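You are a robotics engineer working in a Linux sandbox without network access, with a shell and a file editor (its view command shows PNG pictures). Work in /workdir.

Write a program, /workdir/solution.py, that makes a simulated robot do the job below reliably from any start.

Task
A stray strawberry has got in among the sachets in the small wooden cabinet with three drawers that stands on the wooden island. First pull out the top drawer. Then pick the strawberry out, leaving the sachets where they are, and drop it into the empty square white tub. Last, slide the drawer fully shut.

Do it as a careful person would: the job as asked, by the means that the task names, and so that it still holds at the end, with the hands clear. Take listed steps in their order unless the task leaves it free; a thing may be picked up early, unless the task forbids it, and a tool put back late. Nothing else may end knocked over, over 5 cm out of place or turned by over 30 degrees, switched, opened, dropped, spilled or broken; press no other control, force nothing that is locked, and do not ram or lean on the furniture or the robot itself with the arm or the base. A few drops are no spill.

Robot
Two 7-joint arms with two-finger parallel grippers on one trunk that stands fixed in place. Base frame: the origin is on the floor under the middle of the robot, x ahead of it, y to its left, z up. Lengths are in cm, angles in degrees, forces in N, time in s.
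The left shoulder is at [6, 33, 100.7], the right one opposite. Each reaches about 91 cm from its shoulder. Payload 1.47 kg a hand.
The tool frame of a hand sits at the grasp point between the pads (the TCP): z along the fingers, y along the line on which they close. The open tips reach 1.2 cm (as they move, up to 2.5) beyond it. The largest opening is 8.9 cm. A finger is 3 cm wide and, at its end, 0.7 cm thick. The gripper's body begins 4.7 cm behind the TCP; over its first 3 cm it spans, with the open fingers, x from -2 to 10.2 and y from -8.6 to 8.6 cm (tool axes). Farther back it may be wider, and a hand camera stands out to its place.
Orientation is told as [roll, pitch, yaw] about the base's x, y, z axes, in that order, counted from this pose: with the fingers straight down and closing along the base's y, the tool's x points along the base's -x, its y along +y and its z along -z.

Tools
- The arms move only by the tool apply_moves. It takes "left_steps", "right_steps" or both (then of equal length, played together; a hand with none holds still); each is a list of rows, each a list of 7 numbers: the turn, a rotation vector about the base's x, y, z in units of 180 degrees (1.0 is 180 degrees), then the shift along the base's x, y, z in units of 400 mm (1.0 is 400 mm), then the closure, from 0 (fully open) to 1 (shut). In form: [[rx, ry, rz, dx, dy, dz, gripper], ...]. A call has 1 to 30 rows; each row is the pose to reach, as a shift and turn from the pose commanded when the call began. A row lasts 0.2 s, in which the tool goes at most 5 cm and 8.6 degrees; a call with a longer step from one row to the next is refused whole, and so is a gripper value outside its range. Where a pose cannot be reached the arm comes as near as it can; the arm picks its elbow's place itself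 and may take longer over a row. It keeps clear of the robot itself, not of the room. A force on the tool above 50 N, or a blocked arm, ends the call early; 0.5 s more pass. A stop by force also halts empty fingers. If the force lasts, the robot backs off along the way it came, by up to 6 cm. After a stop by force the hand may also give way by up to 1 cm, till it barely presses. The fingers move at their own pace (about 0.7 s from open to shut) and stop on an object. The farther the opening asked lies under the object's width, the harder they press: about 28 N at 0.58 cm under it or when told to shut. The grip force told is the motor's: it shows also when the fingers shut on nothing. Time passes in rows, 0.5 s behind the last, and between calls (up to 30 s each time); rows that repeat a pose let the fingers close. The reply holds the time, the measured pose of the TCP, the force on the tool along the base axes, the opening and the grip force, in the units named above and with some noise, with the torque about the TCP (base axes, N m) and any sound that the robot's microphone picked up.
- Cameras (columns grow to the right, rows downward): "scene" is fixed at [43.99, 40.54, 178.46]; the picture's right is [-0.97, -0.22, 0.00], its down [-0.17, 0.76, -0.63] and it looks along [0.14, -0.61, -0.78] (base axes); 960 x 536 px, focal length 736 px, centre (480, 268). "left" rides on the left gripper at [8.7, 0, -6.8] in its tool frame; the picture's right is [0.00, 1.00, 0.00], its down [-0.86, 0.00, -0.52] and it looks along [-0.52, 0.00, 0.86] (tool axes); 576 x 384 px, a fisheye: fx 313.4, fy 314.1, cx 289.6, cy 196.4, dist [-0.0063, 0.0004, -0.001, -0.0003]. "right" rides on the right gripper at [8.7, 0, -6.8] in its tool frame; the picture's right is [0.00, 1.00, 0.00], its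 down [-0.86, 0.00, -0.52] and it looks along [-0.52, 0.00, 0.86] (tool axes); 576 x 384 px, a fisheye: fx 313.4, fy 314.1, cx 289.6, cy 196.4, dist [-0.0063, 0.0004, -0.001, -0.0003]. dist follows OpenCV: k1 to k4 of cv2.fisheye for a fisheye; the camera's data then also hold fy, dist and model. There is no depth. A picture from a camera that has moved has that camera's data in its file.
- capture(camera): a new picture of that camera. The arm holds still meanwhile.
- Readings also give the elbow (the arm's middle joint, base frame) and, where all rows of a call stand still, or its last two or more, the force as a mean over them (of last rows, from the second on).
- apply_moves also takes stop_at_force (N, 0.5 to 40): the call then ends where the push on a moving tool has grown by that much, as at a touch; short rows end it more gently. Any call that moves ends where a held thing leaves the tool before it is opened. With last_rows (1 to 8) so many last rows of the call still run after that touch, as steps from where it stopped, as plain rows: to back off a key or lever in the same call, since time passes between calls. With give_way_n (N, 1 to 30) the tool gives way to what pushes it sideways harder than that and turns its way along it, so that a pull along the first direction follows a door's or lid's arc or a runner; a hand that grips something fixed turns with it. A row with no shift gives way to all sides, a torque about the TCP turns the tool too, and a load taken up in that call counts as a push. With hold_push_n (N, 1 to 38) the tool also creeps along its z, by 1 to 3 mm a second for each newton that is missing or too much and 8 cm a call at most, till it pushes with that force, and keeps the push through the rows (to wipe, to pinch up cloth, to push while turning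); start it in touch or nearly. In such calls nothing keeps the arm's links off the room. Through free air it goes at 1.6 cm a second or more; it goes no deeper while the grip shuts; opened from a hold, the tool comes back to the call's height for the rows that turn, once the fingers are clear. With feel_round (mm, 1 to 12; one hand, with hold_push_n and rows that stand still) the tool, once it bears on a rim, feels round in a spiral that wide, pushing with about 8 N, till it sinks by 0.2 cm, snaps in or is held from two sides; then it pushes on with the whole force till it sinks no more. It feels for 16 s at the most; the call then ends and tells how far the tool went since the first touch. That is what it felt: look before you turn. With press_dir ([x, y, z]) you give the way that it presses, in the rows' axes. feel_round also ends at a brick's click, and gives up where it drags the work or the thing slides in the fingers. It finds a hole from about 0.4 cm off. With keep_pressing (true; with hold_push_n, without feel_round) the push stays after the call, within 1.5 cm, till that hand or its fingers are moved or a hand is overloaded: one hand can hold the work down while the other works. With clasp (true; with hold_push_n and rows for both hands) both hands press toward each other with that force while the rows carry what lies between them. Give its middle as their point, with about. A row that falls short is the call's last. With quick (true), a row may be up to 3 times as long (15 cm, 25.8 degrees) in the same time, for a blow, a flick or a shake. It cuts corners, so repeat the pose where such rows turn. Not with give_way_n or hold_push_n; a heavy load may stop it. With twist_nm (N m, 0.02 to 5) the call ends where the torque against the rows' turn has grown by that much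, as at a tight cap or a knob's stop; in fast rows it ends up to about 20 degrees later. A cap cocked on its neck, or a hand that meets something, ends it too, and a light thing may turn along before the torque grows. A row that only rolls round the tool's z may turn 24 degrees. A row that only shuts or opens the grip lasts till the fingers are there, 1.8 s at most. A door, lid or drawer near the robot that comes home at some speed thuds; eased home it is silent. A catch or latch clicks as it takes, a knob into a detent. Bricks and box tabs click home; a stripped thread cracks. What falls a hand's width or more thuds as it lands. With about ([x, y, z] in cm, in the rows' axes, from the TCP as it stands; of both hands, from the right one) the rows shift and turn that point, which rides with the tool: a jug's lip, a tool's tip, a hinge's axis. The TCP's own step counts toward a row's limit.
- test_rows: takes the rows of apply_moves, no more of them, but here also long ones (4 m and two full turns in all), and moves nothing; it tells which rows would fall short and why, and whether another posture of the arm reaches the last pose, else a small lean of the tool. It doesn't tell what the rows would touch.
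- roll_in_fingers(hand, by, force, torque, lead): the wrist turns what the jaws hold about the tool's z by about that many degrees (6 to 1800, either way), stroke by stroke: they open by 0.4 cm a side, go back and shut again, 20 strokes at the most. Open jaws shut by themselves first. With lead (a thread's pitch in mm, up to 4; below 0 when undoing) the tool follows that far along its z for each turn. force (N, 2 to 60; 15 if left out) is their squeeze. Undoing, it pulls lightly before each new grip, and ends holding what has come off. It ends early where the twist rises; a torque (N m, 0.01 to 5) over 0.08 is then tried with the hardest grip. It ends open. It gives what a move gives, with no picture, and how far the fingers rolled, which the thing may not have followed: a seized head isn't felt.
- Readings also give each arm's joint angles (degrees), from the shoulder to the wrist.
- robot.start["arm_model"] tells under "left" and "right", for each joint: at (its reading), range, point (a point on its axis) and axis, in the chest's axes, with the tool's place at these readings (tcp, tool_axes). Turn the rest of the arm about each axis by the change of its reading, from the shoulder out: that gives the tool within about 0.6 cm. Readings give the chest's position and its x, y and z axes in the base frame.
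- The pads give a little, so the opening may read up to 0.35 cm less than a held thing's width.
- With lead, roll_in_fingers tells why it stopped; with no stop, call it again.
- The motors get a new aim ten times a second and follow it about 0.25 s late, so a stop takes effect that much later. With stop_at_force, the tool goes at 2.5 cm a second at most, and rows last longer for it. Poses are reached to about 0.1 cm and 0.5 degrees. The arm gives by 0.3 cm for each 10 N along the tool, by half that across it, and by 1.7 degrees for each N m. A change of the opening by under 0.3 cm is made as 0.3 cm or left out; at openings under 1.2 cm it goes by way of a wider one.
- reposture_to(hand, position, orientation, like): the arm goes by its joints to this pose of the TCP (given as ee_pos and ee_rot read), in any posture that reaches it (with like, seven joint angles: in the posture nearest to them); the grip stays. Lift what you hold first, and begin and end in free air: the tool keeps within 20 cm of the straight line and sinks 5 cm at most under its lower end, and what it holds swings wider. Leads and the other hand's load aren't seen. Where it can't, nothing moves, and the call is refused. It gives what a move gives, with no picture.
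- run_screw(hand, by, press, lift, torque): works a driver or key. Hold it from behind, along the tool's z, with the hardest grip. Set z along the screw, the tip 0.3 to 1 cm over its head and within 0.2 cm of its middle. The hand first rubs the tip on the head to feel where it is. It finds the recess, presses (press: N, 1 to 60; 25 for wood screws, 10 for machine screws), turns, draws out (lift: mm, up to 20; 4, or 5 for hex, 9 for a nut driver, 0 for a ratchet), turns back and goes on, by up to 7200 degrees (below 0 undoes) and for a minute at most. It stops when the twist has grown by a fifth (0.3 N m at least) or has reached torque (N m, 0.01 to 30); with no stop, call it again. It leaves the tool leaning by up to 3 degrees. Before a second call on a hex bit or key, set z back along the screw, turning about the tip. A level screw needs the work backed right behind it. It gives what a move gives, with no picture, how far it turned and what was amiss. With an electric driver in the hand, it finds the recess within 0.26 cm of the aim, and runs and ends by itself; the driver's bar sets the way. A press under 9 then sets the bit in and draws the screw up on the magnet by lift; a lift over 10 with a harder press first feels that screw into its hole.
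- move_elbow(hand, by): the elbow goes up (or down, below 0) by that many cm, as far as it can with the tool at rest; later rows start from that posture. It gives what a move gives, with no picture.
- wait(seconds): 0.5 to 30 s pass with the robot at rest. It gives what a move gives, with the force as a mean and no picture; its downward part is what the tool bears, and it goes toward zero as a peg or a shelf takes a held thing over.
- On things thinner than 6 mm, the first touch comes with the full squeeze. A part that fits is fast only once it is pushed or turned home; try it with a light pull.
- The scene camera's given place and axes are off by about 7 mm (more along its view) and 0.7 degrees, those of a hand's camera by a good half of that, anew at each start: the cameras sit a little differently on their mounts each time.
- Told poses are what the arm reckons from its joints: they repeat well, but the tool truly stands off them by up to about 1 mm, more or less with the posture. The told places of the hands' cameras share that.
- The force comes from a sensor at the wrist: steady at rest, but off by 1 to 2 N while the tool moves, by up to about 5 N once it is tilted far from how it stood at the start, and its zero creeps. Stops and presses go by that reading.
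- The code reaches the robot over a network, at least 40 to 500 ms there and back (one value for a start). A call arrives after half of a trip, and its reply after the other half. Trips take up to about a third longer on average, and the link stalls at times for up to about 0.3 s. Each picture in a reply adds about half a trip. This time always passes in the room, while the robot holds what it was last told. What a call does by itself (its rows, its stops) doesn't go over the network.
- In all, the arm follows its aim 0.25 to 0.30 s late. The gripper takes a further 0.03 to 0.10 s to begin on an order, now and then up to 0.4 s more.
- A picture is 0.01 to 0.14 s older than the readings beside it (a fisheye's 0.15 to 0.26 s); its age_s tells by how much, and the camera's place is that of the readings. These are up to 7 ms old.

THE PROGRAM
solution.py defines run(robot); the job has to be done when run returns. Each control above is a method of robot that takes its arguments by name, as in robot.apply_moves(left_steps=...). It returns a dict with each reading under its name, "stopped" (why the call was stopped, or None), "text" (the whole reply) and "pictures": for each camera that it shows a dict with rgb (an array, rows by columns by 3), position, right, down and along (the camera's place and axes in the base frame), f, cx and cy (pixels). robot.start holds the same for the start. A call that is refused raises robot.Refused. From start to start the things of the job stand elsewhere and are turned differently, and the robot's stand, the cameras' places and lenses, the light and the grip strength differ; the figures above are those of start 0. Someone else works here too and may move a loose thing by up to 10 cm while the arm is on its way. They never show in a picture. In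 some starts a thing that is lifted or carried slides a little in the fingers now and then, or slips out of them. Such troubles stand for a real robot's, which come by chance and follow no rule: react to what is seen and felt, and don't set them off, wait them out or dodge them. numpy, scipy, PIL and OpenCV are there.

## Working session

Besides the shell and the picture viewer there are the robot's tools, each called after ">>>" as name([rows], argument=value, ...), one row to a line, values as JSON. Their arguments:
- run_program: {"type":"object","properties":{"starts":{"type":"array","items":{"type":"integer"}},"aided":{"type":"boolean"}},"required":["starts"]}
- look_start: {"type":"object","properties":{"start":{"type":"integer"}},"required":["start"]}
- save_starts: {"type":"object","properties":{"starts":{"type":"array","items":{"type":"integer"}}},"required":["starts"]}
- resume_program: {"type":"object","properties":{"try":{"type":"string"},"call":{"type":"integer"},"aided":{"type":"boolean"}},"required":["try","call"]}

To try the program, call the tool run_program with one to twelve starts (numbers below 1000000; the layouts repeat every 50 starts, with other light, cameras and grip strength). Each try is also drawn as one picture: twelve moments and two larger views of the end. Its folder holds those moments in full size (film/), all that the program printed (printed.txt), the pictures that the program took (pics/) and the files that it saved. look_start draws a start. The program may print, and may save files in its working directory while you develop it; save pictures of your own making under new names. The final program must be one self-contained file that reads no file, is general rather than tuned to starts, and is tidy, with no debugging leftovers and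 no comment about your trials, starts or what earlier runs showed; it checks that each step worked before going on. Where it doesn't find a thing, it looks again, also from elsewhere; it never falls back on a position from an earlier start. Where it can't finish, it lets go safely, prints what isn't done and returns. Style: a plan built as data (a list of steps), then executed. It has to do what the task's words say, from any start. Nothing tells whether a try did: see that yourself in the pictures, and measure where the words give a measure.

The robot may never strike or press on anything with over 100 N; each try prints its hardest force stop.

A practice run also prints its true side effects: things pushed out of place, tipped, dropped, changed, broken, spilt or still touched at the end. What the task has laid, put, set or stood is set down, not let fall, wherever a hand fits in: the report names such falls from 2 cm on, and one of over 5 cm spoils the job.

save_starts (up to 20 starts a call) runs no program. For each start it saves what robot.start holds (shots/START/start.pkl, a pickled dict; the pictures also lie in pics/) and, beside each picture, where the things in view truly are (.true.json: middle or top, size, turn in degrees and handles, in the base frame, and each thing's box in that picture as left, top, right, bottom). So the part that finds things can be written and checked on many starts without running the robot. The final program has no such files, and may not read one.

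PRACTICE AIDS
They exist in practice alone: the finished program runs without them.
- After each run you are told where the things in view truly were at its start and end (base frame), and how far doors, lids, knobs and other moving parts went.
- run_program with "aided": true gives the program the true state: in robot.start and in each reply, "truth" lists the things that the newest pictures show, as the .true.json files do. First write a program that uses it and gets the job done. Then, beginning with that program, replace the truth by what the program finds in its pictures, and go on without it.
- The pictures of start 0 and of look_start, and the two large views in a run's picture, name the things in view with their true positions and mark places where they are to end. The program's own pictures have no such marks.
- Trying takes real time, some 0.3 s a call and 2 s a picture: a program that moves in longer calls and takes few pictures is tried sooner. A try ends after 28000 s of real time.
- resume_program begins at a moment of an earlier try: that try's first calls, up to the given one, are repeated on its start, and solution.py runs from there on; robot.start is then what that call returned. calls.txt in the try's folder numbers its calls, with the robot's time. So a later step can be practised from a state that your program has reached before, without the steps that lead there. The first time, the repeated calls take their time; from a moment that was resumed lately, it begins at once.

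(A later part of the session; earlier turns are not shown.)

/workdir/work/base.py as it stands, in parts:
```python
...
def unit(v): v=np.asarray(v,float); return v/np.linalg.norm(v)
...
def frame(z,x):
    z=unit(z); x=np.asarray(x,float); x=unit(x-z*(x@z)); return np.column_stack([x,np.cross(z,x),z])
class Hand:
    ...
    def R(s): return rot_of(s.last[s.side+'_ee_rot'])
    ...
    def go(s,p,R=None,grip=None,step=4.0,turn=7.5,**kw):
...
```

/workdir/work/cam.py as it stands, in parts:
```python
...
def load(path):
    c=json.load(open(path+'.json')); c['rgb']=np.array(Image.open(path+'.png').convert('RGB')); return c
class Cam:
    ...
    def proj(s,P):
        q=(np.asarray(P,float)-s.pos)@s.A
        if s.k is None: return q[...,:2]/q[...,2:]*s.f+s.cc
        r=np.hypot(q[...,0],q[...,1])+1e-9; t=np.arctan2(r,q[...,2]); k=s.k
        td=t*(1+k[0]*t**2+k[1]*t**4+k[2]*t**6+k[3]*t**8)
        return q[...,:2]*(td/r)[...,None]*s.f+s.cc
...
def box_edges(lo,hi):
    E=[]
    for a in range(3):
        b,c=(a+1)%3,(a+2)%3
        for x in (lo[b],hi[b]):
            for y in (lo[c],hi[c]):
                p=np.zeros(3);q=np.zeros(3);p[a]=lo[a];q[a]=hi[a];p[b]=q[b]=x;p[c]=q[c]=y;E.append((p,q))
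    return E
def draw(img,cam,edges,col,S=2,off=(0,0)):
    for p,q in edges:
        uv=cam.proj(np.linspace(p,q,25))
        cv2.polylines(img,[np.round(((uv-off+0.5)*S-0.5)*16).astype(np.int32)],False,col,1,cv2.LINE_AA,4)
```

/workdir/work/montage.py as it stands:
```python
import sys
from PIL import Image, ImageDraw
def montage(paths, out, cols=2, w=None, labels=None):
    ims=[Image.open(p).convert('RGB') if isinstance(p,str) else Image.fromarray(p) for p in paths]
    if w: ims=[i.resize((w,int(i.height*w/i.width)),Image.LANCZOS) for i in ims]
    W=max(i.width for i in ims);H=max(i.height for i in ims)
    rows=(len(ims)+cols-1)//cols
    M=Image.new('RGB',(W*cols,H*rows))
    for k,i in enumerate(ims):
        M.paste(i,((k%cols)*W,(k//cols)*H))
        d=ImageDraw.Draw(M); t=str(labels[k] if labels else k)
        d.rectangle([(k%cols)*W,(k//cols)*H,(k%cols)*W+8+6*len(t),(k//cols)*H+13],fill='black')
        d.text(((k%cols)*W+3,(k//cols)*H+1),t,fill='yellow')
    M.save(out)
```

View /workdir/work/z.png

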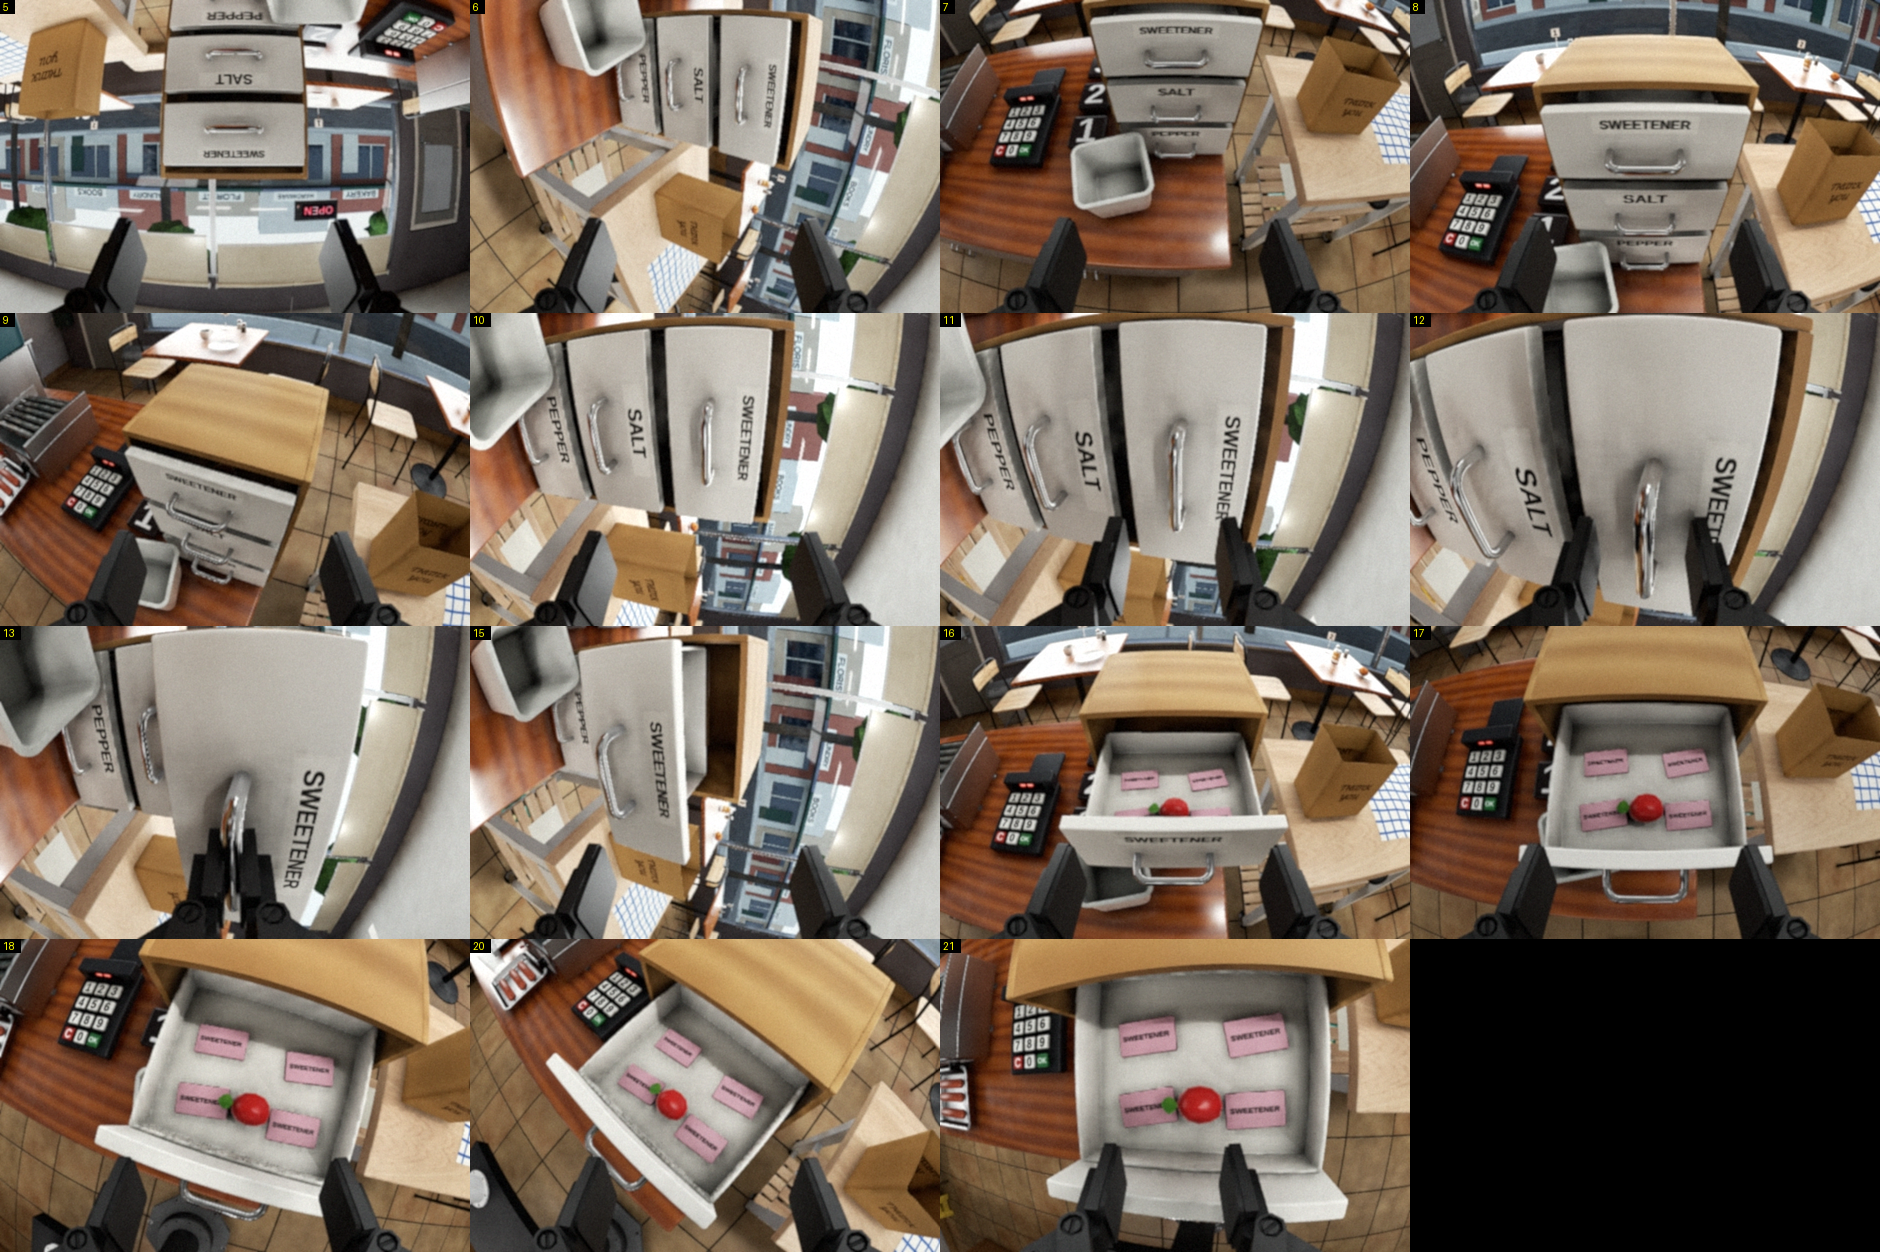

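```bash
cd /workdir/work; cat > fitdims.py <<'E'
from cam import *
import pickle
from scipy.ndimage import map_coordinates, gaussian_filter
from scipy.optimize import least_squares
S=pickle.load(open('../runs/004_start0/shots.pkl','rb'))
views=[(s['pic'],0 if i<13 else 1) for i,s in enumerate(S) if s['cam']=='right' and i not in(12,)]
names=['x','y','z','yaw','open','uf','ub','pw','pt','pb','pitch','ww','wt','uback','cw','ct','cd']
x0=dict(x=72.3,y=-7.4,z=0,yaw=0.8,open=11.97,uf=3.0,ub=4.2,pw=10.1,pt=118.8,pb=109.5,pitch=10.6,ww=9.3,wt=115.3,uback=18,cw=11,ct=121,cd=18)
def parts(d,op):
    B={}
    B['carc']=([4.4,-d['cw'],88],[4.4+d['cd'],d['cw'],d['ct']])
    for k in range(3):
        o=d['open']*op if k==0 else 0
        B[f'p{k}']=([d['uf']-o,-d['pw'],d['pb']-k*d['pitch']],[d['ub']-o,d['pw'],d['pt']-k*d['pitch']])
    if op: B['tray']=([d['ub']-d['open'],-d['ww'],110.5],[4.4,d['ww'],d['wt']])
    return B
def samples(d,op):
    P=[];D=[];N=[];nm=[]
    for n,(lo,hi) in parts(d,op).items():
        for a in range(3):
            b,c=(a+1)%3,(a+2)%3
            for i,x in enumerate((lo[b],hi[b])):
                for j,y in enumerate((lo[c],hi[c])):
                    if n=='tray' and not(a==0 and j==1): continue
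                    if a==0 and n[0]=='p': m=1
                    else: m=14
                    for t in (np.arange(m)+1)/(m+1):
                        p=np.zeros(3);p[a]=lo[a]+t*(hi[a]-lo[a]);p[b]=x;p[c]=y
                        P.append(p);D.append(np.eye(3)[a]);N.append([np.eye(3)[b]*(2*i-1),np.eye(3)[c]*(2*j-1)]);nm.append(n)
    return np.array(P),np.array(D),np.array(N),np.array(nm)
def world(d): return Rot.from_euler('z',d['yaw'],degrees=True).as_matrix(),np.array([d['x'],d['y'],d['z']])
def hidden(P,eye,B):
    h=np.zeros(len(P),bool); v=eye-P
    for lo,hi in B.values():
        with np.errstate(all='ignore'):
            a=(np.array(lo)+.03-P)/v;b=(np.array(hi)-.03-P)/v
        t0=np.minimum(a,b).max(1);t1=np.maximum(a,b).min(1); h|=(t1>np.maximum(t0,0))&(t0<1)
    return h
free=['x','y','z','yaw','open','uf','ub','pw','pt','pb','pitch','ww','wt','cw','cd']
def unpack(v): d=dict(x0); d.update(zip(free,v[6:])); return v[:6],d
v=np.r_[np.zeros(6),[x0[k] for k in free]]
for rad in (8,6,4,3,2,2,2):
    err,d=unpack(v); M=[]
    for pic,op in views:
        cam=Cam(pic,err); R,o=world(d); P,D,N,nm=samples(d,op); eye=R.T@(cam.pos-o)
        f=np.einsum('nkj,nj->nk',N,eye-P)/np.linalg.norm(eye-P,axis=1)[:,None]
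        ok=~hidden(P,eye,parts(d,op))&((f>0).sum(1)==1)&(np.abs(f).min(1)>0.0)
        uv=cam.proj(P@R.T+o); t=cam.proj((P+.1*D)@R.T+o)-uv; t/=np.linalg.norm(t,axis=1)[:,None]; n=np.c_[-t[:,1],t[:,0]]
        ok&=(uv[:,0]>8)&(uv[:,0]<568)&(uv[:,1]>8)&(uv[:,1]<270)
        img=gaussian_filter(pic['rgb'].astype(float),(0.7,0.7,0)); s=np.arange(-rad-1,rad+1.01,.25)
        q=uv[:,None,None]+n[:,None,None]*s[None,:,None,None]+t[:,None,None]*np.array([-2,-1,0,1,2])[None,None,:,None]
        prof=np.stack([map_coordinates(img[...,c],[q[...,1],q[...,0]],order=1,mode='nearest').mean(2) for c in range(3)],-1)
        g=np.linalg.norm(prof[:,8:]-prof[:,:-8],axis=-1); k=g.argmax(1); ok&=(g.max(1)>35)&(k>0)&(k<g.shape[1]-1)
        M.append((np.where(ok)[0],(uv+n*s[4:-4][k][:,None])[ok],n[ok]))
    def res(v):
        err,d=unpack(v); R,o=world(d); r=[]; Ps={op:samples(d,op)[0]@R.T+o for op in (0,1)}
        for (pic,op),(i,uv,n) in zip(views,M): r.append(((Cam(pic,err).proj(Ps[op][i])-uv)*n).sum(1))
        return np.concatenate(r)
    sol=least_squares(res,v,loss='cauchy',f_scale=max(.6,rad/4),max_nfev=8); v=sol.x
    print(rad,len(sol.fun),np.median(np.abs(sol.fun)).round(2),v[:6].round(2),{k:round(float(x),2) for k,x in zip(free,v[6:])})
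err,d=unpack(v); out=[]; pickle.dump((err,d),open('dims.pkl','wb'))
for i in (8,10,17,21):
    pic=S[i]['pic']; img=cv2.resize(pic['rgb'],None,fx=1.5,fy=1.5,interpolation=cv2.INTER_CUBIC); R,o=world(d)
    for lo,hi in parts(d,i>12).values(): draw(img,Cam(pic,err),[(R@a+o,R@b+o) for a,b in box_edges(lo,hi)],(0,255,0),1.5)
    out.append(img)
Image.fromarray(np.vstack([np.hstack(out[:2]),np.hstack(out[2:])])).save('z.png')
E
python3 fitdims.py
cat > ovg2.py <<'E'
from cam import *
import pickle
S=pickle.load(open('../runs/004_start0/shots.pkl','rb'))
out=[]
for i,pl in ((1,'xz'),(2,'yz'),(3,'yz')):
    s=S[i]; cam=Cam(s['pic']); sc=32
    zz,aa=np.meshgrid(np.arange(-16,4,1/sc),np.arange(-9,12,1/sc))
    L=np.stack([aa if pl=='xz' else 0*aa,aa if pl=='yz' else 0*aa,zz],-1)
    uv=cam.proj(L@s['R'].T+s['p']).astype(np.float32)
    im=cv2.remap((255*(s['pic']['rgb']/255.)**0.7).astype(np.uint8),uv[...,0],uv[...,1],cv2.INTER_CUBIC)
    for z in range(-16,4): cv2.line(im,((z+16)*sc,0),((z+16)*sc,9999),(255,0,0) if z%5==0 else (255,220,0),1) if z%5==0 else None
    for z in range(-16,4):
        for a in range(-9,12): cv2.circle(im,((z+16)*sc,(a+9)*sc),2,(255,0,0) if a%5==0 else (0,200,255),-1)
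    out.append(im)
Image.fromarray(np.hstack(out)).save('z2.png')
E
python3 ovg2.py
```

```text
8 1492 0.95 [ 0.08 -0.3  -0.25  0.1   0.12 -0.07] {'x': 72.29, 'y': -7.46, 'z': 0.06, 'yaw': 0.76, 'open': 12.11, 'uf': 2.95, 'ub': 4.19, 'pw': 10.04, 'pt': 118.89, 'pb': 109.85, 'pitch': 10.45, 'ww': 9.16, 'wt': 115.18, 'cw': 10.81, 'cd': 18.02}
6 1512 0.56 [-0.07 -0.54 -0.33 -0.35  0.34 -0.2 ] {'x': 72.48, 'y': -7.4, 'z': -0.02, 'yaw': 0.68, 'open': 12.04, 'uf': 2.59, 'ub': 4.07, 'pw': 10.01, 'pt': 118.85, 'pb': 110.04, 'pitch': 10.52, 'ww': 9.53, 'wt': 114.62, 'cw': 10.93, 'cd': 18.01}
4 1467 0.48 [-0.04 -0.52 -0.35 -0.34  0.3  -0.23] {'x': 72.41, 'y': -7.4, 'z': -0.01, 'yaw': 0.74, 'open': 12.02, 'uf': 2.68, 'ub': 4.09, 'pw': 10.02, 'pt': 118.85, 'pb': 110.06, 'pitch': 10.61, 'ww': 9.55, 'wt': 114.61, 'cw': 10.94, 'cd': 18.08}
3 1436 0.41 [-0.04 -0.52 -0.35 -0.33  0.31 -0.24] {'x': 72.41, 'y': -7.41, 'z': -0.01, 'yaw': 0.76, 'open': 12.01, 'uf': 2.68, 'ub': 4.06, 'pw': 10.02, 'pt': 118.85, 'pb': 110.07, 'pitch': 10.63, 'ww': 9.56, 'wt': 114.58, 'cw': 10.95, 'cd': 18.06}
2 1382 0.34 [-0.04 -0.51 -0.34 -0.31  0.33 -0.26] {'x': 72.42, 'y': -7.42, 'z': -0.01, 'yaw': 0.77, 'open': 12.0, 'uf': 2.68, 'ub': 4.04, 'pw': 10.02, 'pt': 118.85, 'pb': 110.07, 'pitch': 10.63, 'ww': 9.55, 'wt': 114.59, 'cw': 10.96, 'cd': 18.03}
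2 1380 0.27 [-0.04 -0.5  -0.34 -0.3   0.32 -0.25] {'x': 72.41, 'y': -7.41, 'z': -0.01, 'yaw': 0.76, 'open': 12.0, 'uf': 2.69, 'ub': 4.04, 'pw': 10.02, 'pt': 118.86, 'pb': 110.08, 'pitch': 10.63, 'ww': 9.55, 'wt': 114.58, 'cw': 10.96, 'cd': 18.05}
2 1384 0.28 [-0.04 -0.5  -0.34 -0.3   0.33 -0.25] {'x': 72.42, 'y': -7.42, 'z': -0.01, 'yaw': 0.76, 'open': 12.0, 'uf': 2.68, 'ub': 4.04, 'pw': 10.02, 'pt': 118.85, 'pb': 110.07, 'pitch': 10.63, 'ww': 9.54, 'wt': 114.59, 'cw': 10.97, 'cd': 18.03}
```

View /workdir/work/z.png

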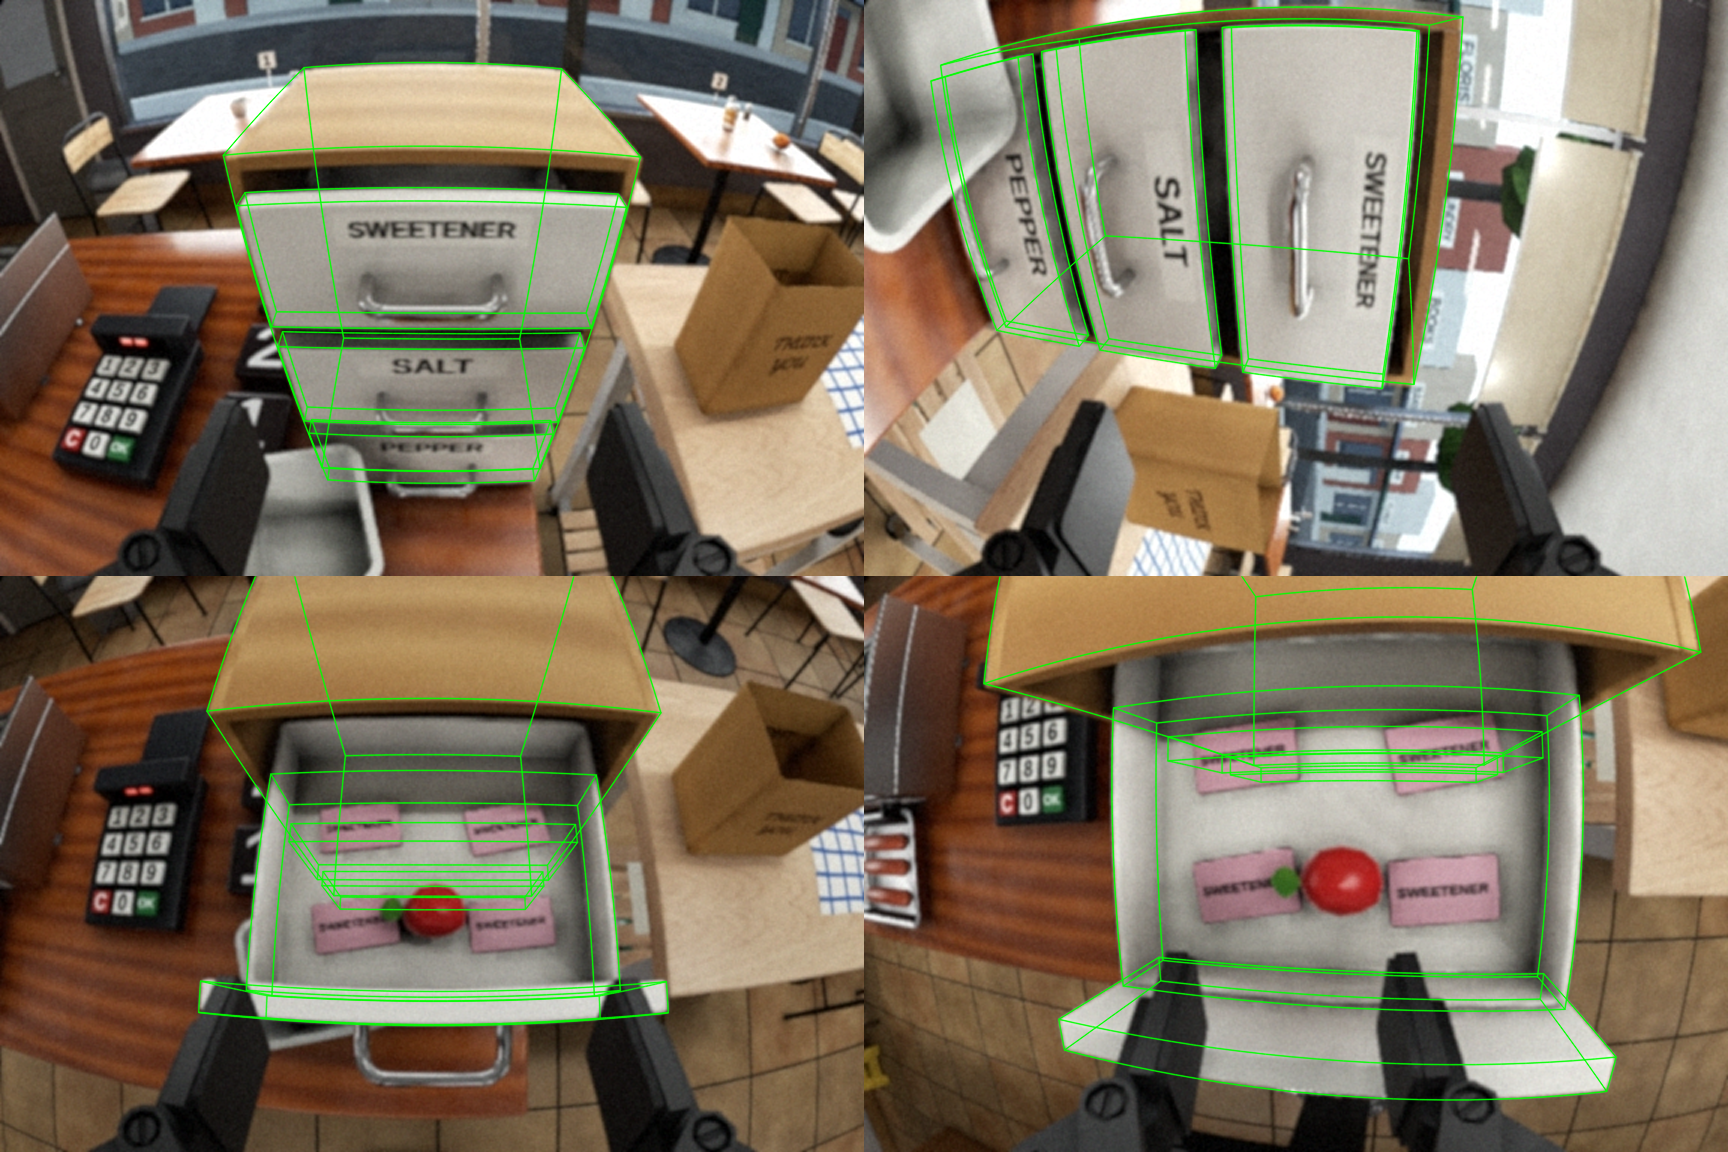

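View /workdir/work/z2.png

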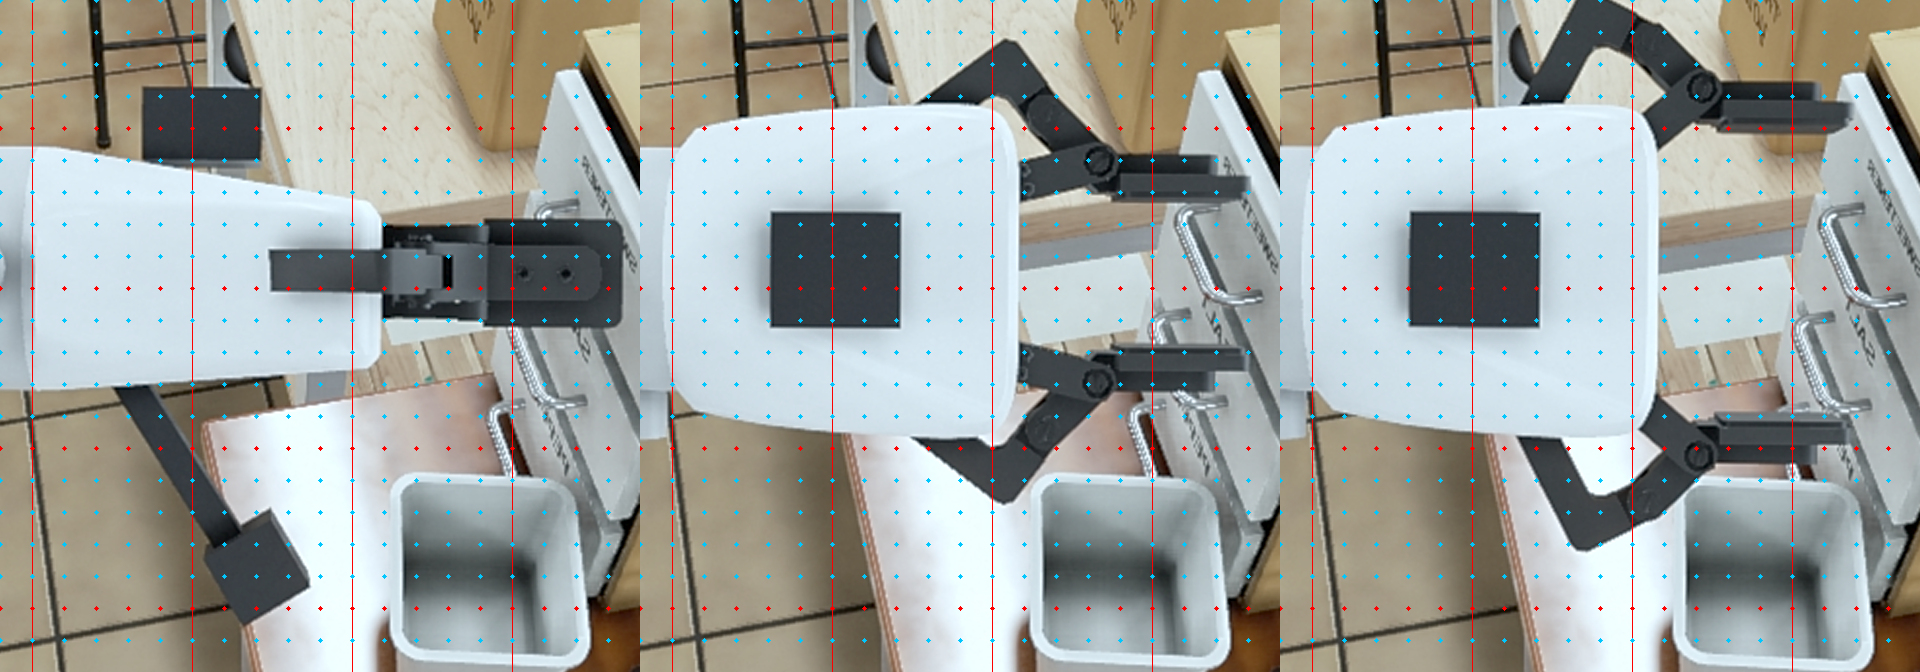

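```bash
cd /workdir; cat > work/e3.py <<'E'
def run(robot):
    H=Hand(robot,'right'); up=np.array([0,0,1.])
    yaw=np.radians(0.77); u=np.array([np.cos(yaw),np.sin(yaw),0]); v=np.cross(up,u)
    B=np.array([69.2,-7.5,112.45]); edge=np.array([76.8,-7.36,118.83])+u*(-0.38-11.97)
    def pose(th,dx,dz):
        t=np.radians(th); z=u*np.sin(t)-up*np.cos(t); R=frame(z,u)
        return B+R[:,0]*dx-z*(2.45-dz),R
    H.grip=0.45
    for th,lift in ((20,0.3),(24,0.6),(27,1.6),(27,2.4)):
        p,R=pose(th,1.8,0.3); p=p+up*lift
        H.go(p-R[:,2]*3,R); H.go(p,R,step=1,stop_at_force=2)
        r=H.go(H.p-u*2.0,R,step=0.1,stop_at_force=1.5)
        print('   edge in tool frame',(H.R.T@(edge-H.p)).round(2),r['right_force'])
        H.go(H.p+u*1.0+up*.5,R,step=.5)
    p,R=pose(20,0.6,0.55)
    H.go(p-R[:,2]*4,R); r=H.go(p,R,step=0.5,stop_at_force=2); robot.capture(camera='right')
    for w in (4.2,3.8,3.5,3.2,2.9,2.6):
        r=H.go(H.p,R,grip=1-w/8.88); print('   w',w,r['right_grip_width'],r['right_grasp_force'])
    robot.capture(camera='right')
    r=H.go(p-R[:,2]*10,R,step=1.5); print(r['text']); robot.capture(camera='right')
    for rows in ([[0,0,0,1.0*k/5,0,0,H.grip] for k in range(1,6)],[[0,0,-k*.2,0,0,0,H.grip] for k in range(1,8)]):
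        t=robot.test_rows(right_steps=rows); print({k:x for k,x in t.items() if k not in('truth',)})
    t=np.radians(50); R=frame(unit(u*np.sin(t)-up*np.cos(t)),up)
    H.go([58,8,125],R); robot.capture(camera='right')
    H.go([55,9,108],R); robot.capture(camera='right')
    t=np.radians(65); a=unit([1,-.1,0]); R=frame(unit(a*np.sin(t)-up*np.cos(t)),up)
    H.go([65.5,5,102],R,step=1,stop_at_force=3); robot.capture(camera='right')
    r=H.go(H.p,R,grip=0.45); print(r['text']); robot.capture(camera='right'); robot.capture(camera='scene')
    H.go([55,9,108],R); robot.capture(camera='right')
E
cat work/base.py work/e3.py > solution.py; tail -3 runs/004_start0/calls.txt
```

```text
50 66.5 s apply_moves
51 66.7 s capture
52 67.0 s capture
```

>>> resume_program(try="004_start0", call=50, aided=true)

```text
start 0: the program ran to its end; ended at 137 s after 41 calls; force stops 0; side effects: none; picture: runs/005_start0/film.png
truly, at the start (base frame, cm): sweetener drawer middle [79.8, -7.3, 113.2], slid to 0.0 (shut 0.0, open 12.0); strawberry middle [81.2, -7.3, 112.4], turned -89.0 degrees; plastic tub middle [67.1, 3.1, 93.0], turned 15.0 degrees
truly, at the end (base frame, cm): sweetener drawer middle [68.2, -7.4, 113.2], slid to 11.95 (shut 0.0, open 12.0); strawberry middle [66.2, 5.0, 89.8], turned -94.0 degrees; plastic tub middle [67.1, 3.1, 93.0], turned 15.0 degrees; sweetener sachet middle [69.9, -2.7, 111.3], turned -80.0 degrees; sweetener sachet middle [75.2, -2.7, 111.3], turned -82.0 degrees; sweetener sachet middle [70.3, -11.6, 111.3], turned -83.0 degrees; sweetener sachet middle [75.4, -11.7, 111.3], turned -78.0 degrees; salt sachet middle [81.0, -2.6, 100.7], turned -99.0 degrees; call key middle [73.9, 25.4, 91.7], slid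 to -0.0 (shut 0.0, open 0.3); salt drawer middle [80.2, -7.1, 102.6], slid to -0.0 (shut 0.0, open 12.0); pager middle [80.4, 12.2, 88.9], turned -89.0 degrees; 0 key middle [73.9, 29.1, 91.7], slid to -0.0 (shut 0.0, open 0.3); 9 key middle [77.6, 25.5, 91.7], slid to -0.0 (shut 0.0, open 0.3); pepper sachet middle [80.9, -2.7, 90.1], turned -92.0 degrees; pepper drawer middle [80.2, -7.1, 92.0], slid to -0.0 (shut 0.0, open 12.0); 8 key middle [77.6, 29.2, 91.7], slid to -0.0 (shut 0.0, open 0.3)
truly, parts that move: sweetener drawer slides from 0 (shut) to 120 (open) mm: 0 at the start, 0 to 119.7 on the way, 119.5 at the end; salt drawer slides from 0 (shut) to 120 (open) mm: 0 at the start, 0 to 0 on the way, -0 at the end; pepper drawer slides from 0 (shut) to 120 (open) mm: 0 at the start, 0 to 0 on the way, -0 at the end; call key slides from 0 (shut) to 3 (open) mm: -0 at the start, -0 to -0 on the way, -0 at the end; 9 key slides from 0 (shut) to 3 (open) mm: -0 at the start, -0 to -0 on the way, -0 at the end; 6 key slides from 0 (shut) to 3 (open) mm: -0 at the start, -0 to -0 on the way, -0 at the end; 0 key slides from 0 (shut) to 3 (open) mm: -0 at the start, -0 to -0 on the way, -0 at the end; 8 key slides from 0 (shut) to 3 (open) mm: -0 at the start, -0 to -0 on the way, -0 at the end
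 1.0, 0.0], [0.0, 0.0, 1.0]]
{'stopped': None, 'text': 'right hand would fall short: row 1, 2, 3, 4, 5 (row 1: the arm is stretched; short by 7.9 cm and 0.0 degrees; no clear posture reaches the last pose from here)', 'right hand would fall short': 'row 1, 2, 3, 4, 5 (row 1: the arm is stretched; short by 7.9 cm and 0.0 degrees; no clear posture reaches the last pose from here)', 'pictures': {}}
{'stopped': None, 'text': 'right hand would fall short: row 1, 2, 3, 4, 5, 6, 7 (row 1: the arm is stretched; short by 0.1 cm and 33.0 degrees; no clear posture reaches the last pose from here; it does with the tool turned by [9.0, -27.0, -10.0] degrees about the base axes)', 'right hand would fall short': 'row 1, 2, 3, 4, 5, 6, 7 (row 1: the arm is stretched; short by 0.1 cm and 33.0 degrees; no clear posture reaches the last pose from here; it does with the tool turned by [9.0, -27.0, -10.0] degrees about the base axes)', 'pictures': {}}
go [ 58   8 125] [   0.   50. -179.] -> [57.95, 8.07, 125.0] [-0.1, 50.0, -179.1] None [60.5, 14.3, -15.3, 72.9, -35.0, 59.6, 54.8] [-0.5, 0.2, -0.2] 2.83 []
go [ 55   9 108] [   0.   50. -179.] -> [55.04, 8.97, 108.0] [-0.1, 50.0, -179.2] None [63.0, 10.6, -15.3, 102.0, -51.4, 42.5, 79.4] [-0.4, -0.2, 0.3] 2.81 []
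go [ 65.5   5.  102. ] [  0.  65. 174.] -> [65.56, 4.96, 102.01] [0.2, 64.9, 174.4] None [60.7, 25.4, -24.5, 97.3, -77.2, 34.0, 107.2] [-0.5, -0.5, -0.3] 2.81 []
go [ 65.6   5.  102. ] [  0.  65. 174.] -> [65.51, 4.99, 102.01] [0.2, 64.9, 174.4] None [60.7, 25.3, -24.4, 97.3, -77.2, 34.1, 107.2] [-0.4, -0.3, -0.4] 4.88 []
time_s: 134.6
left_ee_pos: [24.8, 31.73, 128.38]
left_ee_rot: [0.0, 0.0, -0.1]
left_force: [0.0, 0.1, 0.0]
left_wrist_torque: [-0.03, -0.01, -0.01]
left_grip_width: 8.88
left_grasp_force: 0.0
left_joint angles: [57.0, -41.1, -17.8, 90.7, -14.9, 128.1, -145.9]
left_elbow: [-1.11, 46.9, 126.09]
right_ee_pos: [65.51, 4.99, 102.01]
right_ee_rot: [0.2, 64.9, 174.4]
right_force: [-0.4, -0.3, -0.4]
right_wrist_torque: [0.03, -0.09, 0.05]
right_grip_width: 4.88
right_grasp_force: 0.1
right_joint angles: [60.7, 25.3, -24.4, 97.3, -77.2, 34.1, 107.2]
right_elbow: [16.11, -19.3, 125.1]
right joints allow a turn about the tool's z of: [70.0, -280.0]
chest position: [-0.0, 0.02, 100.72]
chest axes: [[1.0, 0.0, 0.0], [0.0, 1.0, 0.0], [0.0, 0.0, 1.0]]
heard: thud
go [ 55   9 108] [  0.  65. 174.] -> [54.98, 8.99, 108.1] [0.1, 64.9, 174.4] None [70.6, 12.8, -18.8, 103.8, -73.4, 50.1, 103.7] [-0.7, 0.3, -0.7] 4.88 []
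```

```bash
cd /workdir/work; head -42 ../runs/005_start0/printed.txt | sed -e 's/\[[^]]*,[^]]*,[^]]*,[^]]*,[^]]*,[^]]*,[^]]*\]//' | cut -c1-190 | grep -v "^go.*None.*4.88 \[\]$"; ls ../runs/005_start0/pics; python3 -c "
from montage import montage
import glob
f=sorted(glob.glob('../runs/005_start0/pics/*_right.png'))[-8:]
montage(f,'z.png',cols=4,w=470,labels=[x[-13:] for x in f])
"
```

```text
   edge in tool frame [-2.26 -0.1  -4.53] [-0.1, 0.2, -0.1]
   edge in tool frame [-1.99  0.12 -4.21] [0.4, 0.3, 0.3]
   edge in tool frame [-2.12  0.01 -3.36] [-0.4, 0.2, -0.1]
   edge in tool frame [-2.48 -0.04 -2.55] [0.0, -0.1, 0.0]
go [ 69.1  -7.5 114.4] [   0.   20. -179.] -> [69.14, -7.53, 114.46] [0.0, 19.9, -179.3] None  [-0.2, 0.2, -0.2] 4.2 []
   w 4.2 4.2 0.2
go [ 69.1  -7.5 114.5] [   0.   20. -179.] -> [69.13, -7.53, 114.46] [-0.1, 19.9, -178.8] None  [-0.5, 0.1, -0.1] 3.79 []
   w 3.8 3.79 0.0
go [ 69.1  -7.5 114.5] [   0.   20. -179.] -> [69.14, -7.52, 114.45] [0.0, 19.9, -179.3] None  [-0.7, 0.3, -0.7] 3.48 []
   w 3.5 3.48 0.1
go [ 69.1  -7.5 114.4] [   0.   20. -179.] -> [69.13, -7.53, 114.45] [-0.2, 20.4, -179.4] None  [-0.3, 0.0, 0.0] 3.24 []
   w 3.2 3.24 1.0
go [ 69.1  -7.5 114.4] [   0.   20. -179.] -> [69.13, -7.57, 114.5] [-0.1, 20.0, -179.3] None  [-0.2, 0.8, 1.9] 3.04 []
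   w 2.9 3.04 5.1
go [ 69.1  -7.6 114.5] [   0.   20. -179.] -> [69.11, -7.54, 114.51] [0.4, 19.9, -179.1] None  [-0.3, 0.2, 2.7] 2.83 []
   w 2.6 2.83 8.7
go [ 65.7  -7.5 123.8] [   0.   20. -179.] -> [67.05, -7.64, 119.85] [-0.1, 20.1, -179.4] None  [-0.2, 0.2, -0.2] 2.83 []
time_s: 121.3
left_ee_pos: [24.8, 31.73, 128.38]
left_ee_rot: [0.0, 0.0, -0.1]
left_force: [-0.1, 0.1, 0.2]
left_wrist_torque: [0.0, -0.03, -0.01]
left_grip_width: 8.88
left_grasp_force: 0.1
087_right.json
087_right.png
095_right.json
095_right.png
098_right.json
098_right.png
102_right.json
102_right.png
104_right.json
104_right.png
107_right.json
107_right.png
109_right.json
109_right.png
110_scene.json
110_scene.png
112_right.json
112_right.png
```

View /workdir/work/z.png

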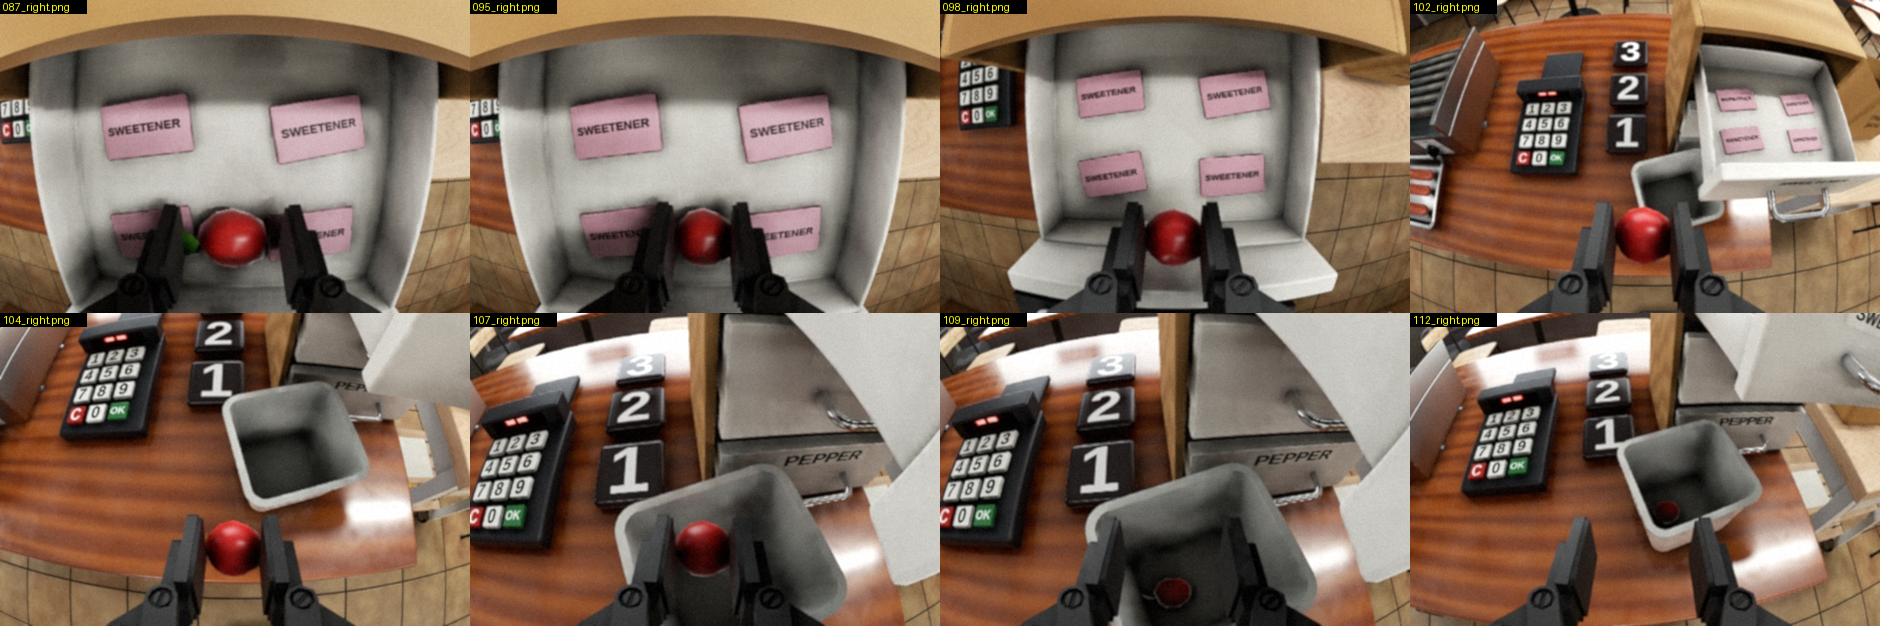

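```bash
cd /workdir/work; head -22 ../runs/005_start0/printed.txt | sed -e 's/\[[^][]*,[^][]*,[^][]*,[^][]*,[^][]*,[^][]*,[^][]*\]//' | cut -c1-230; python3 -c "
from PIL import Image
Image.open('../runs/005_start0/film.png').crop((0,0,1280,600)).save('z.png')"
```

```text
go [ 69.1  -7.5 118.2] [   0.   20. -179.] -> [68.72, -7.45, 118.79] [-1.8, 20.8, -179.6] None  [0.0, 0.2, -0.1] 4.88 []
go [ 70.2  -7.5 115.4] [   0.   20. -179.] -> [70.14, -7.56, 115.32] [-0.2, 19.8, -179.3] None  [-0.5, 0.2, 0.4] 4.88 []
go [ 68.1  -7.6 115.3] [   0.   20. -179.] -> [68.12, -7.6, 115.35] [0.3, 20.0, -179.2] None  [-0.1, 0.2, -0.1] 4.88 []
   edge in tool frame [-2.26 -0.1  -4.53] [-0.1, 0.2, -0.1]
go [ 69.1  -7.6 115.8] [   0.   20. -179.] -> [69.07, -7.49, 115.88] [-0.2, 20.0, -179.4] None  [-0.2, 0.3, 0.1] 4.88 []
go [ 68.7  -7.5 118.5] [   0.   24. -179.] -> [68.83, -7.66, 118.47] [0.0, 24.2, -179.3] None  [-0.3, -0.1, 0.3] 4.88 []
go [ 70.   -7.5 115.7] [   0.   24. -179.] -> [69.97, -7.38, 115.72] [0.0, 24.1, -179.3] None  [-0.1, 0.1, 0.4] 4.88 []
go [ 68.   -7.4 115.7] [   0.   24. -179.] -> [67.97, -7.36, 115.78] [0.1, 23.8, -179.2] None  [0.4, 0.3, 0.3] 4.88 []
   edge in tool frame [-1.99  0.12 -4.21] [0.4, 0.3, 0.3]
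go [ 69.   -7.3 116.3] [   0.   24. -179.] -> [68.98, -7.38, 116.3] [-0.1, 24.2, -179.3] None  [-0.7, 0.4, -0.5] 4.88 []
go [ 68.5  -7.5 119.5] [   0.   27. -179.] -> [68.42, -7.57, 119.42] [0.1, 27.1, -179.3] None  [-0.2, -0.1, 0.4] 4.88 []
go [ 69.8  -7.5 116.8] [   0.   27. -179.] -> [69.8, -7.51, 116.74] [0.1, 27.0, -179.3] None  [-0.5, -0.2, 0.0] 4.88 []
go [ 67.8  -7.5 116.7] [   0.   27. -179.] -> [67.85, -7.45, 116.78] [0.2, 26.7, -178.7] None  [-0.4, 0.2, -0.1] 4.88 []
   edge in tool frame [-2.12  0.01 -3.36] [-0.4, 0.2, -0.1]
go [ 68.8  -7.4 117.3] [   0.   27. -179.] -> [68.85, -7.48, 117.24] [-0.5, 27.0, -179.5] None  [-0.2, 0.3, -0.5] 4.88 []
go [ 68.5  -7.5 120.3] [   0.   27. -179.] -> [68.48, -7.52, 120.17] [0.1, 27.1, -179.2] None  [-0.4, 0.2, -0.2] 4.88 []
go [ 69.8  -7.5 117.6] [   0.   27. -179.] -> [69.83, -7.54, 117.7] [0.1, 27.2, -179.2] None  [-0.3, 0.3, -0.2] 4.88 []
go [ 67.8  -7.6 117.7] [   0.   27. -179.] -> [67.81, -7.53, 117.67] [0.2, 26.7, -179.2] None  [0.0, -0.1, 0.0] 4.88 []
   edge in tool frame [-2.48 -0.04 -2.55] [0.0, -0.1, 0.0]
go [ 68.8  -7.5 118.2] [   0.   27. -179.] -> [68.79, -7.46, 118.2] [-0.4, 27.0, -179.5] None  [-0.2, 0.1, -0.2] 4.88 []
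go [ 67.7  -7.5 118.2] [   0.   20. -179.] -> [67.77, -7.5, 118.19] [0.4, 20.2, -179.1] None  [-0.6, 0.2, -0.1] 4.88 []
go [ 69.1  -7.5 114.4] [   0.   20. -179.] -> [69.13, -7.52, 114.45] [0.0, 19.9, -179.3] None  [-0.1, 0.3, -0.3] 4.88 []
```

>>> save_starts(starts=[50,51,52,53,54,55,56,57,58,59,60,61,62,63,64,65,66,67,68,69])

```text
shots/50: start.pkl, pics/000_scene.true.json, pics/000_right.true.json, pics/000_left.true.json
shots/51: start.pkl, pics/000_scene.true.json, pics/000_right.true.json, pics/000_left.true.json
shots/52: start.pkl, pics/000_scene.true.json, pics/000_right.true.json, pics/000_left.true.json
shots/53: start.pkl, pics/000_scene.true.json, pics/000_right.true.json, pics/000_left.true.json
shots/54: start.pkl, pics/000_scene.true.json, pics/000_right.true.json, pics/000_left.true.json
shots/55: start.pkl, pics/000_scene.true.json, pics/000_right.true.json, pics/000_left.true.json
shots/56: start.pkl, pics/000_scene.true.json, pics/000_right.true.json, pics/000_left.true.json
shots/57: start.pkl, pics/000_scene.true.json, pics/000_right.true.json, pics/000_left.true.json
shots/58: start.pkl, pics/000_scene.true.json, pics/000_right.true.json, pics/000_left.true.json
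shots/59: start.pkl, pics/000_scene.true.json, pics/000_right.true.json, pics/000_left.true.json
shots/60: start.pkl, pics/000_scene.true.json, pics/000_right.true.json, pics/000_left.true.json
shots/61: start.pkl, pics/000_scene.true.json, pics/000_right.true.json, pics/000_left.true.json
shots/62: start.pkl, pics/000_scene.true.json, pics/000_right.true.json, pics/000_left.true.json
shots/63: start.pkl, pics/000_scene.true.json, pics/000_right.true.json, pics/000_left.true.json
shots/64: start.pkl, pics/000_scene.true.json, pics/000_right.true.json, pics/000_left.true.json
shots/65: start.pkl, pics/000_scene.true.json, pics/000_right.true.json, pics/000_left.true.json
shots/66: start.pkl, pics/000_scene.true.json, pics/000_right.true.json, pics/000_left.true.json
shots/67: start.pkl, pics/000_scene.true.json, pics/000_right.true.json, pics/000_left.true.json
shots/68: start.pkl, pics/000_scene.true.json, pics/000_right.true.json, pics/000_left.true.json
shots/69: start.pkl, pics/000_scene.true.json, pics/000_right.true.json, pics/000_left.true.json
```

>>> save_starts(starts=[70,71,72,73,74,75,76,77,78,79,122,129,124,111,121,128,102,109,100,106])

```text
shots/70: start.pkl, pics/000_scene.true.json, pics/000_right.true.json, pics/000_left.true.json
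shots/71: start.pkl, pics/000_scene.true.json, pics/000_right.true.json, pics/000_left.true.json
shots/72: start.pkl, pics/000_scene.true.json, pics/000_right.true.json, pics/000_left.true.json
shots/73: start.pkl, pics/000_scene.true.json, pics/000_right.true.json, pics/000_left.true.json
shots/74: start.pkl, pics/000_scene.true.json, pics/000_right.true.json, pics/000_left.true.json
shots/75: start.pkl, pics/000_scene.true.json, pics/000_right.true.json, pics/000_left.true.json
shots/76: start.pkl, pics/000_scene.true.json, pics/000_right.true.json, pics/000_left.true.json
shots/77: start.pkl, pics/000_scene.true.json, pics/000_right.true.json, pics/000_left.true.json
shots/78: start.pkl, pics/000_scene.true.json, pics/000_right.true.json, pics/000_left.true.json
shots/79: start.pkl, pics/000_scene.true.json, pics/000_right.true.json, pics/000_left.true.json
shots/122: start.pkl, pics/000_scene.true.json, pics/000_right.true.json, pics/000_left.true.json
shots/129: start.pkl, pics/000_scene.true.json, pics/000_right.true.json, pics/000_left.true.json
shots/124: start.pkl, pics/000_scene.true.json, pics/000_right.true.json, pics/000_left.true.json
shots/111: start.pkl, pics/000_scene.true.json, pics/000_right.true.json, pics/000_left.true.json
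shots/121: start.pkl, pics/000_scene.true.json, pics/000_right.true.json, pics/000_left.true.json
shots/128: start.pkl, pics/000_scene.true.json, pics/000_right.true.json, pics/000_left.true.json
shots/102: start.pkl, pics/000_scene.true.json, pics/000_right.true.json, pics/000_left.true.json
shots/109: start.pkl, pics/000_scene.true.json, pics/000_right.true.json, pics/000_left.true.json
shots/100: start.pkl, pics/000_scene.true.json, pics/000_right.true.json, pics/000_left.true.json
shots/106: start.pkl, pics/000_scene.true.json, pics/000_right.true.json, pics/000_left.true.json
```

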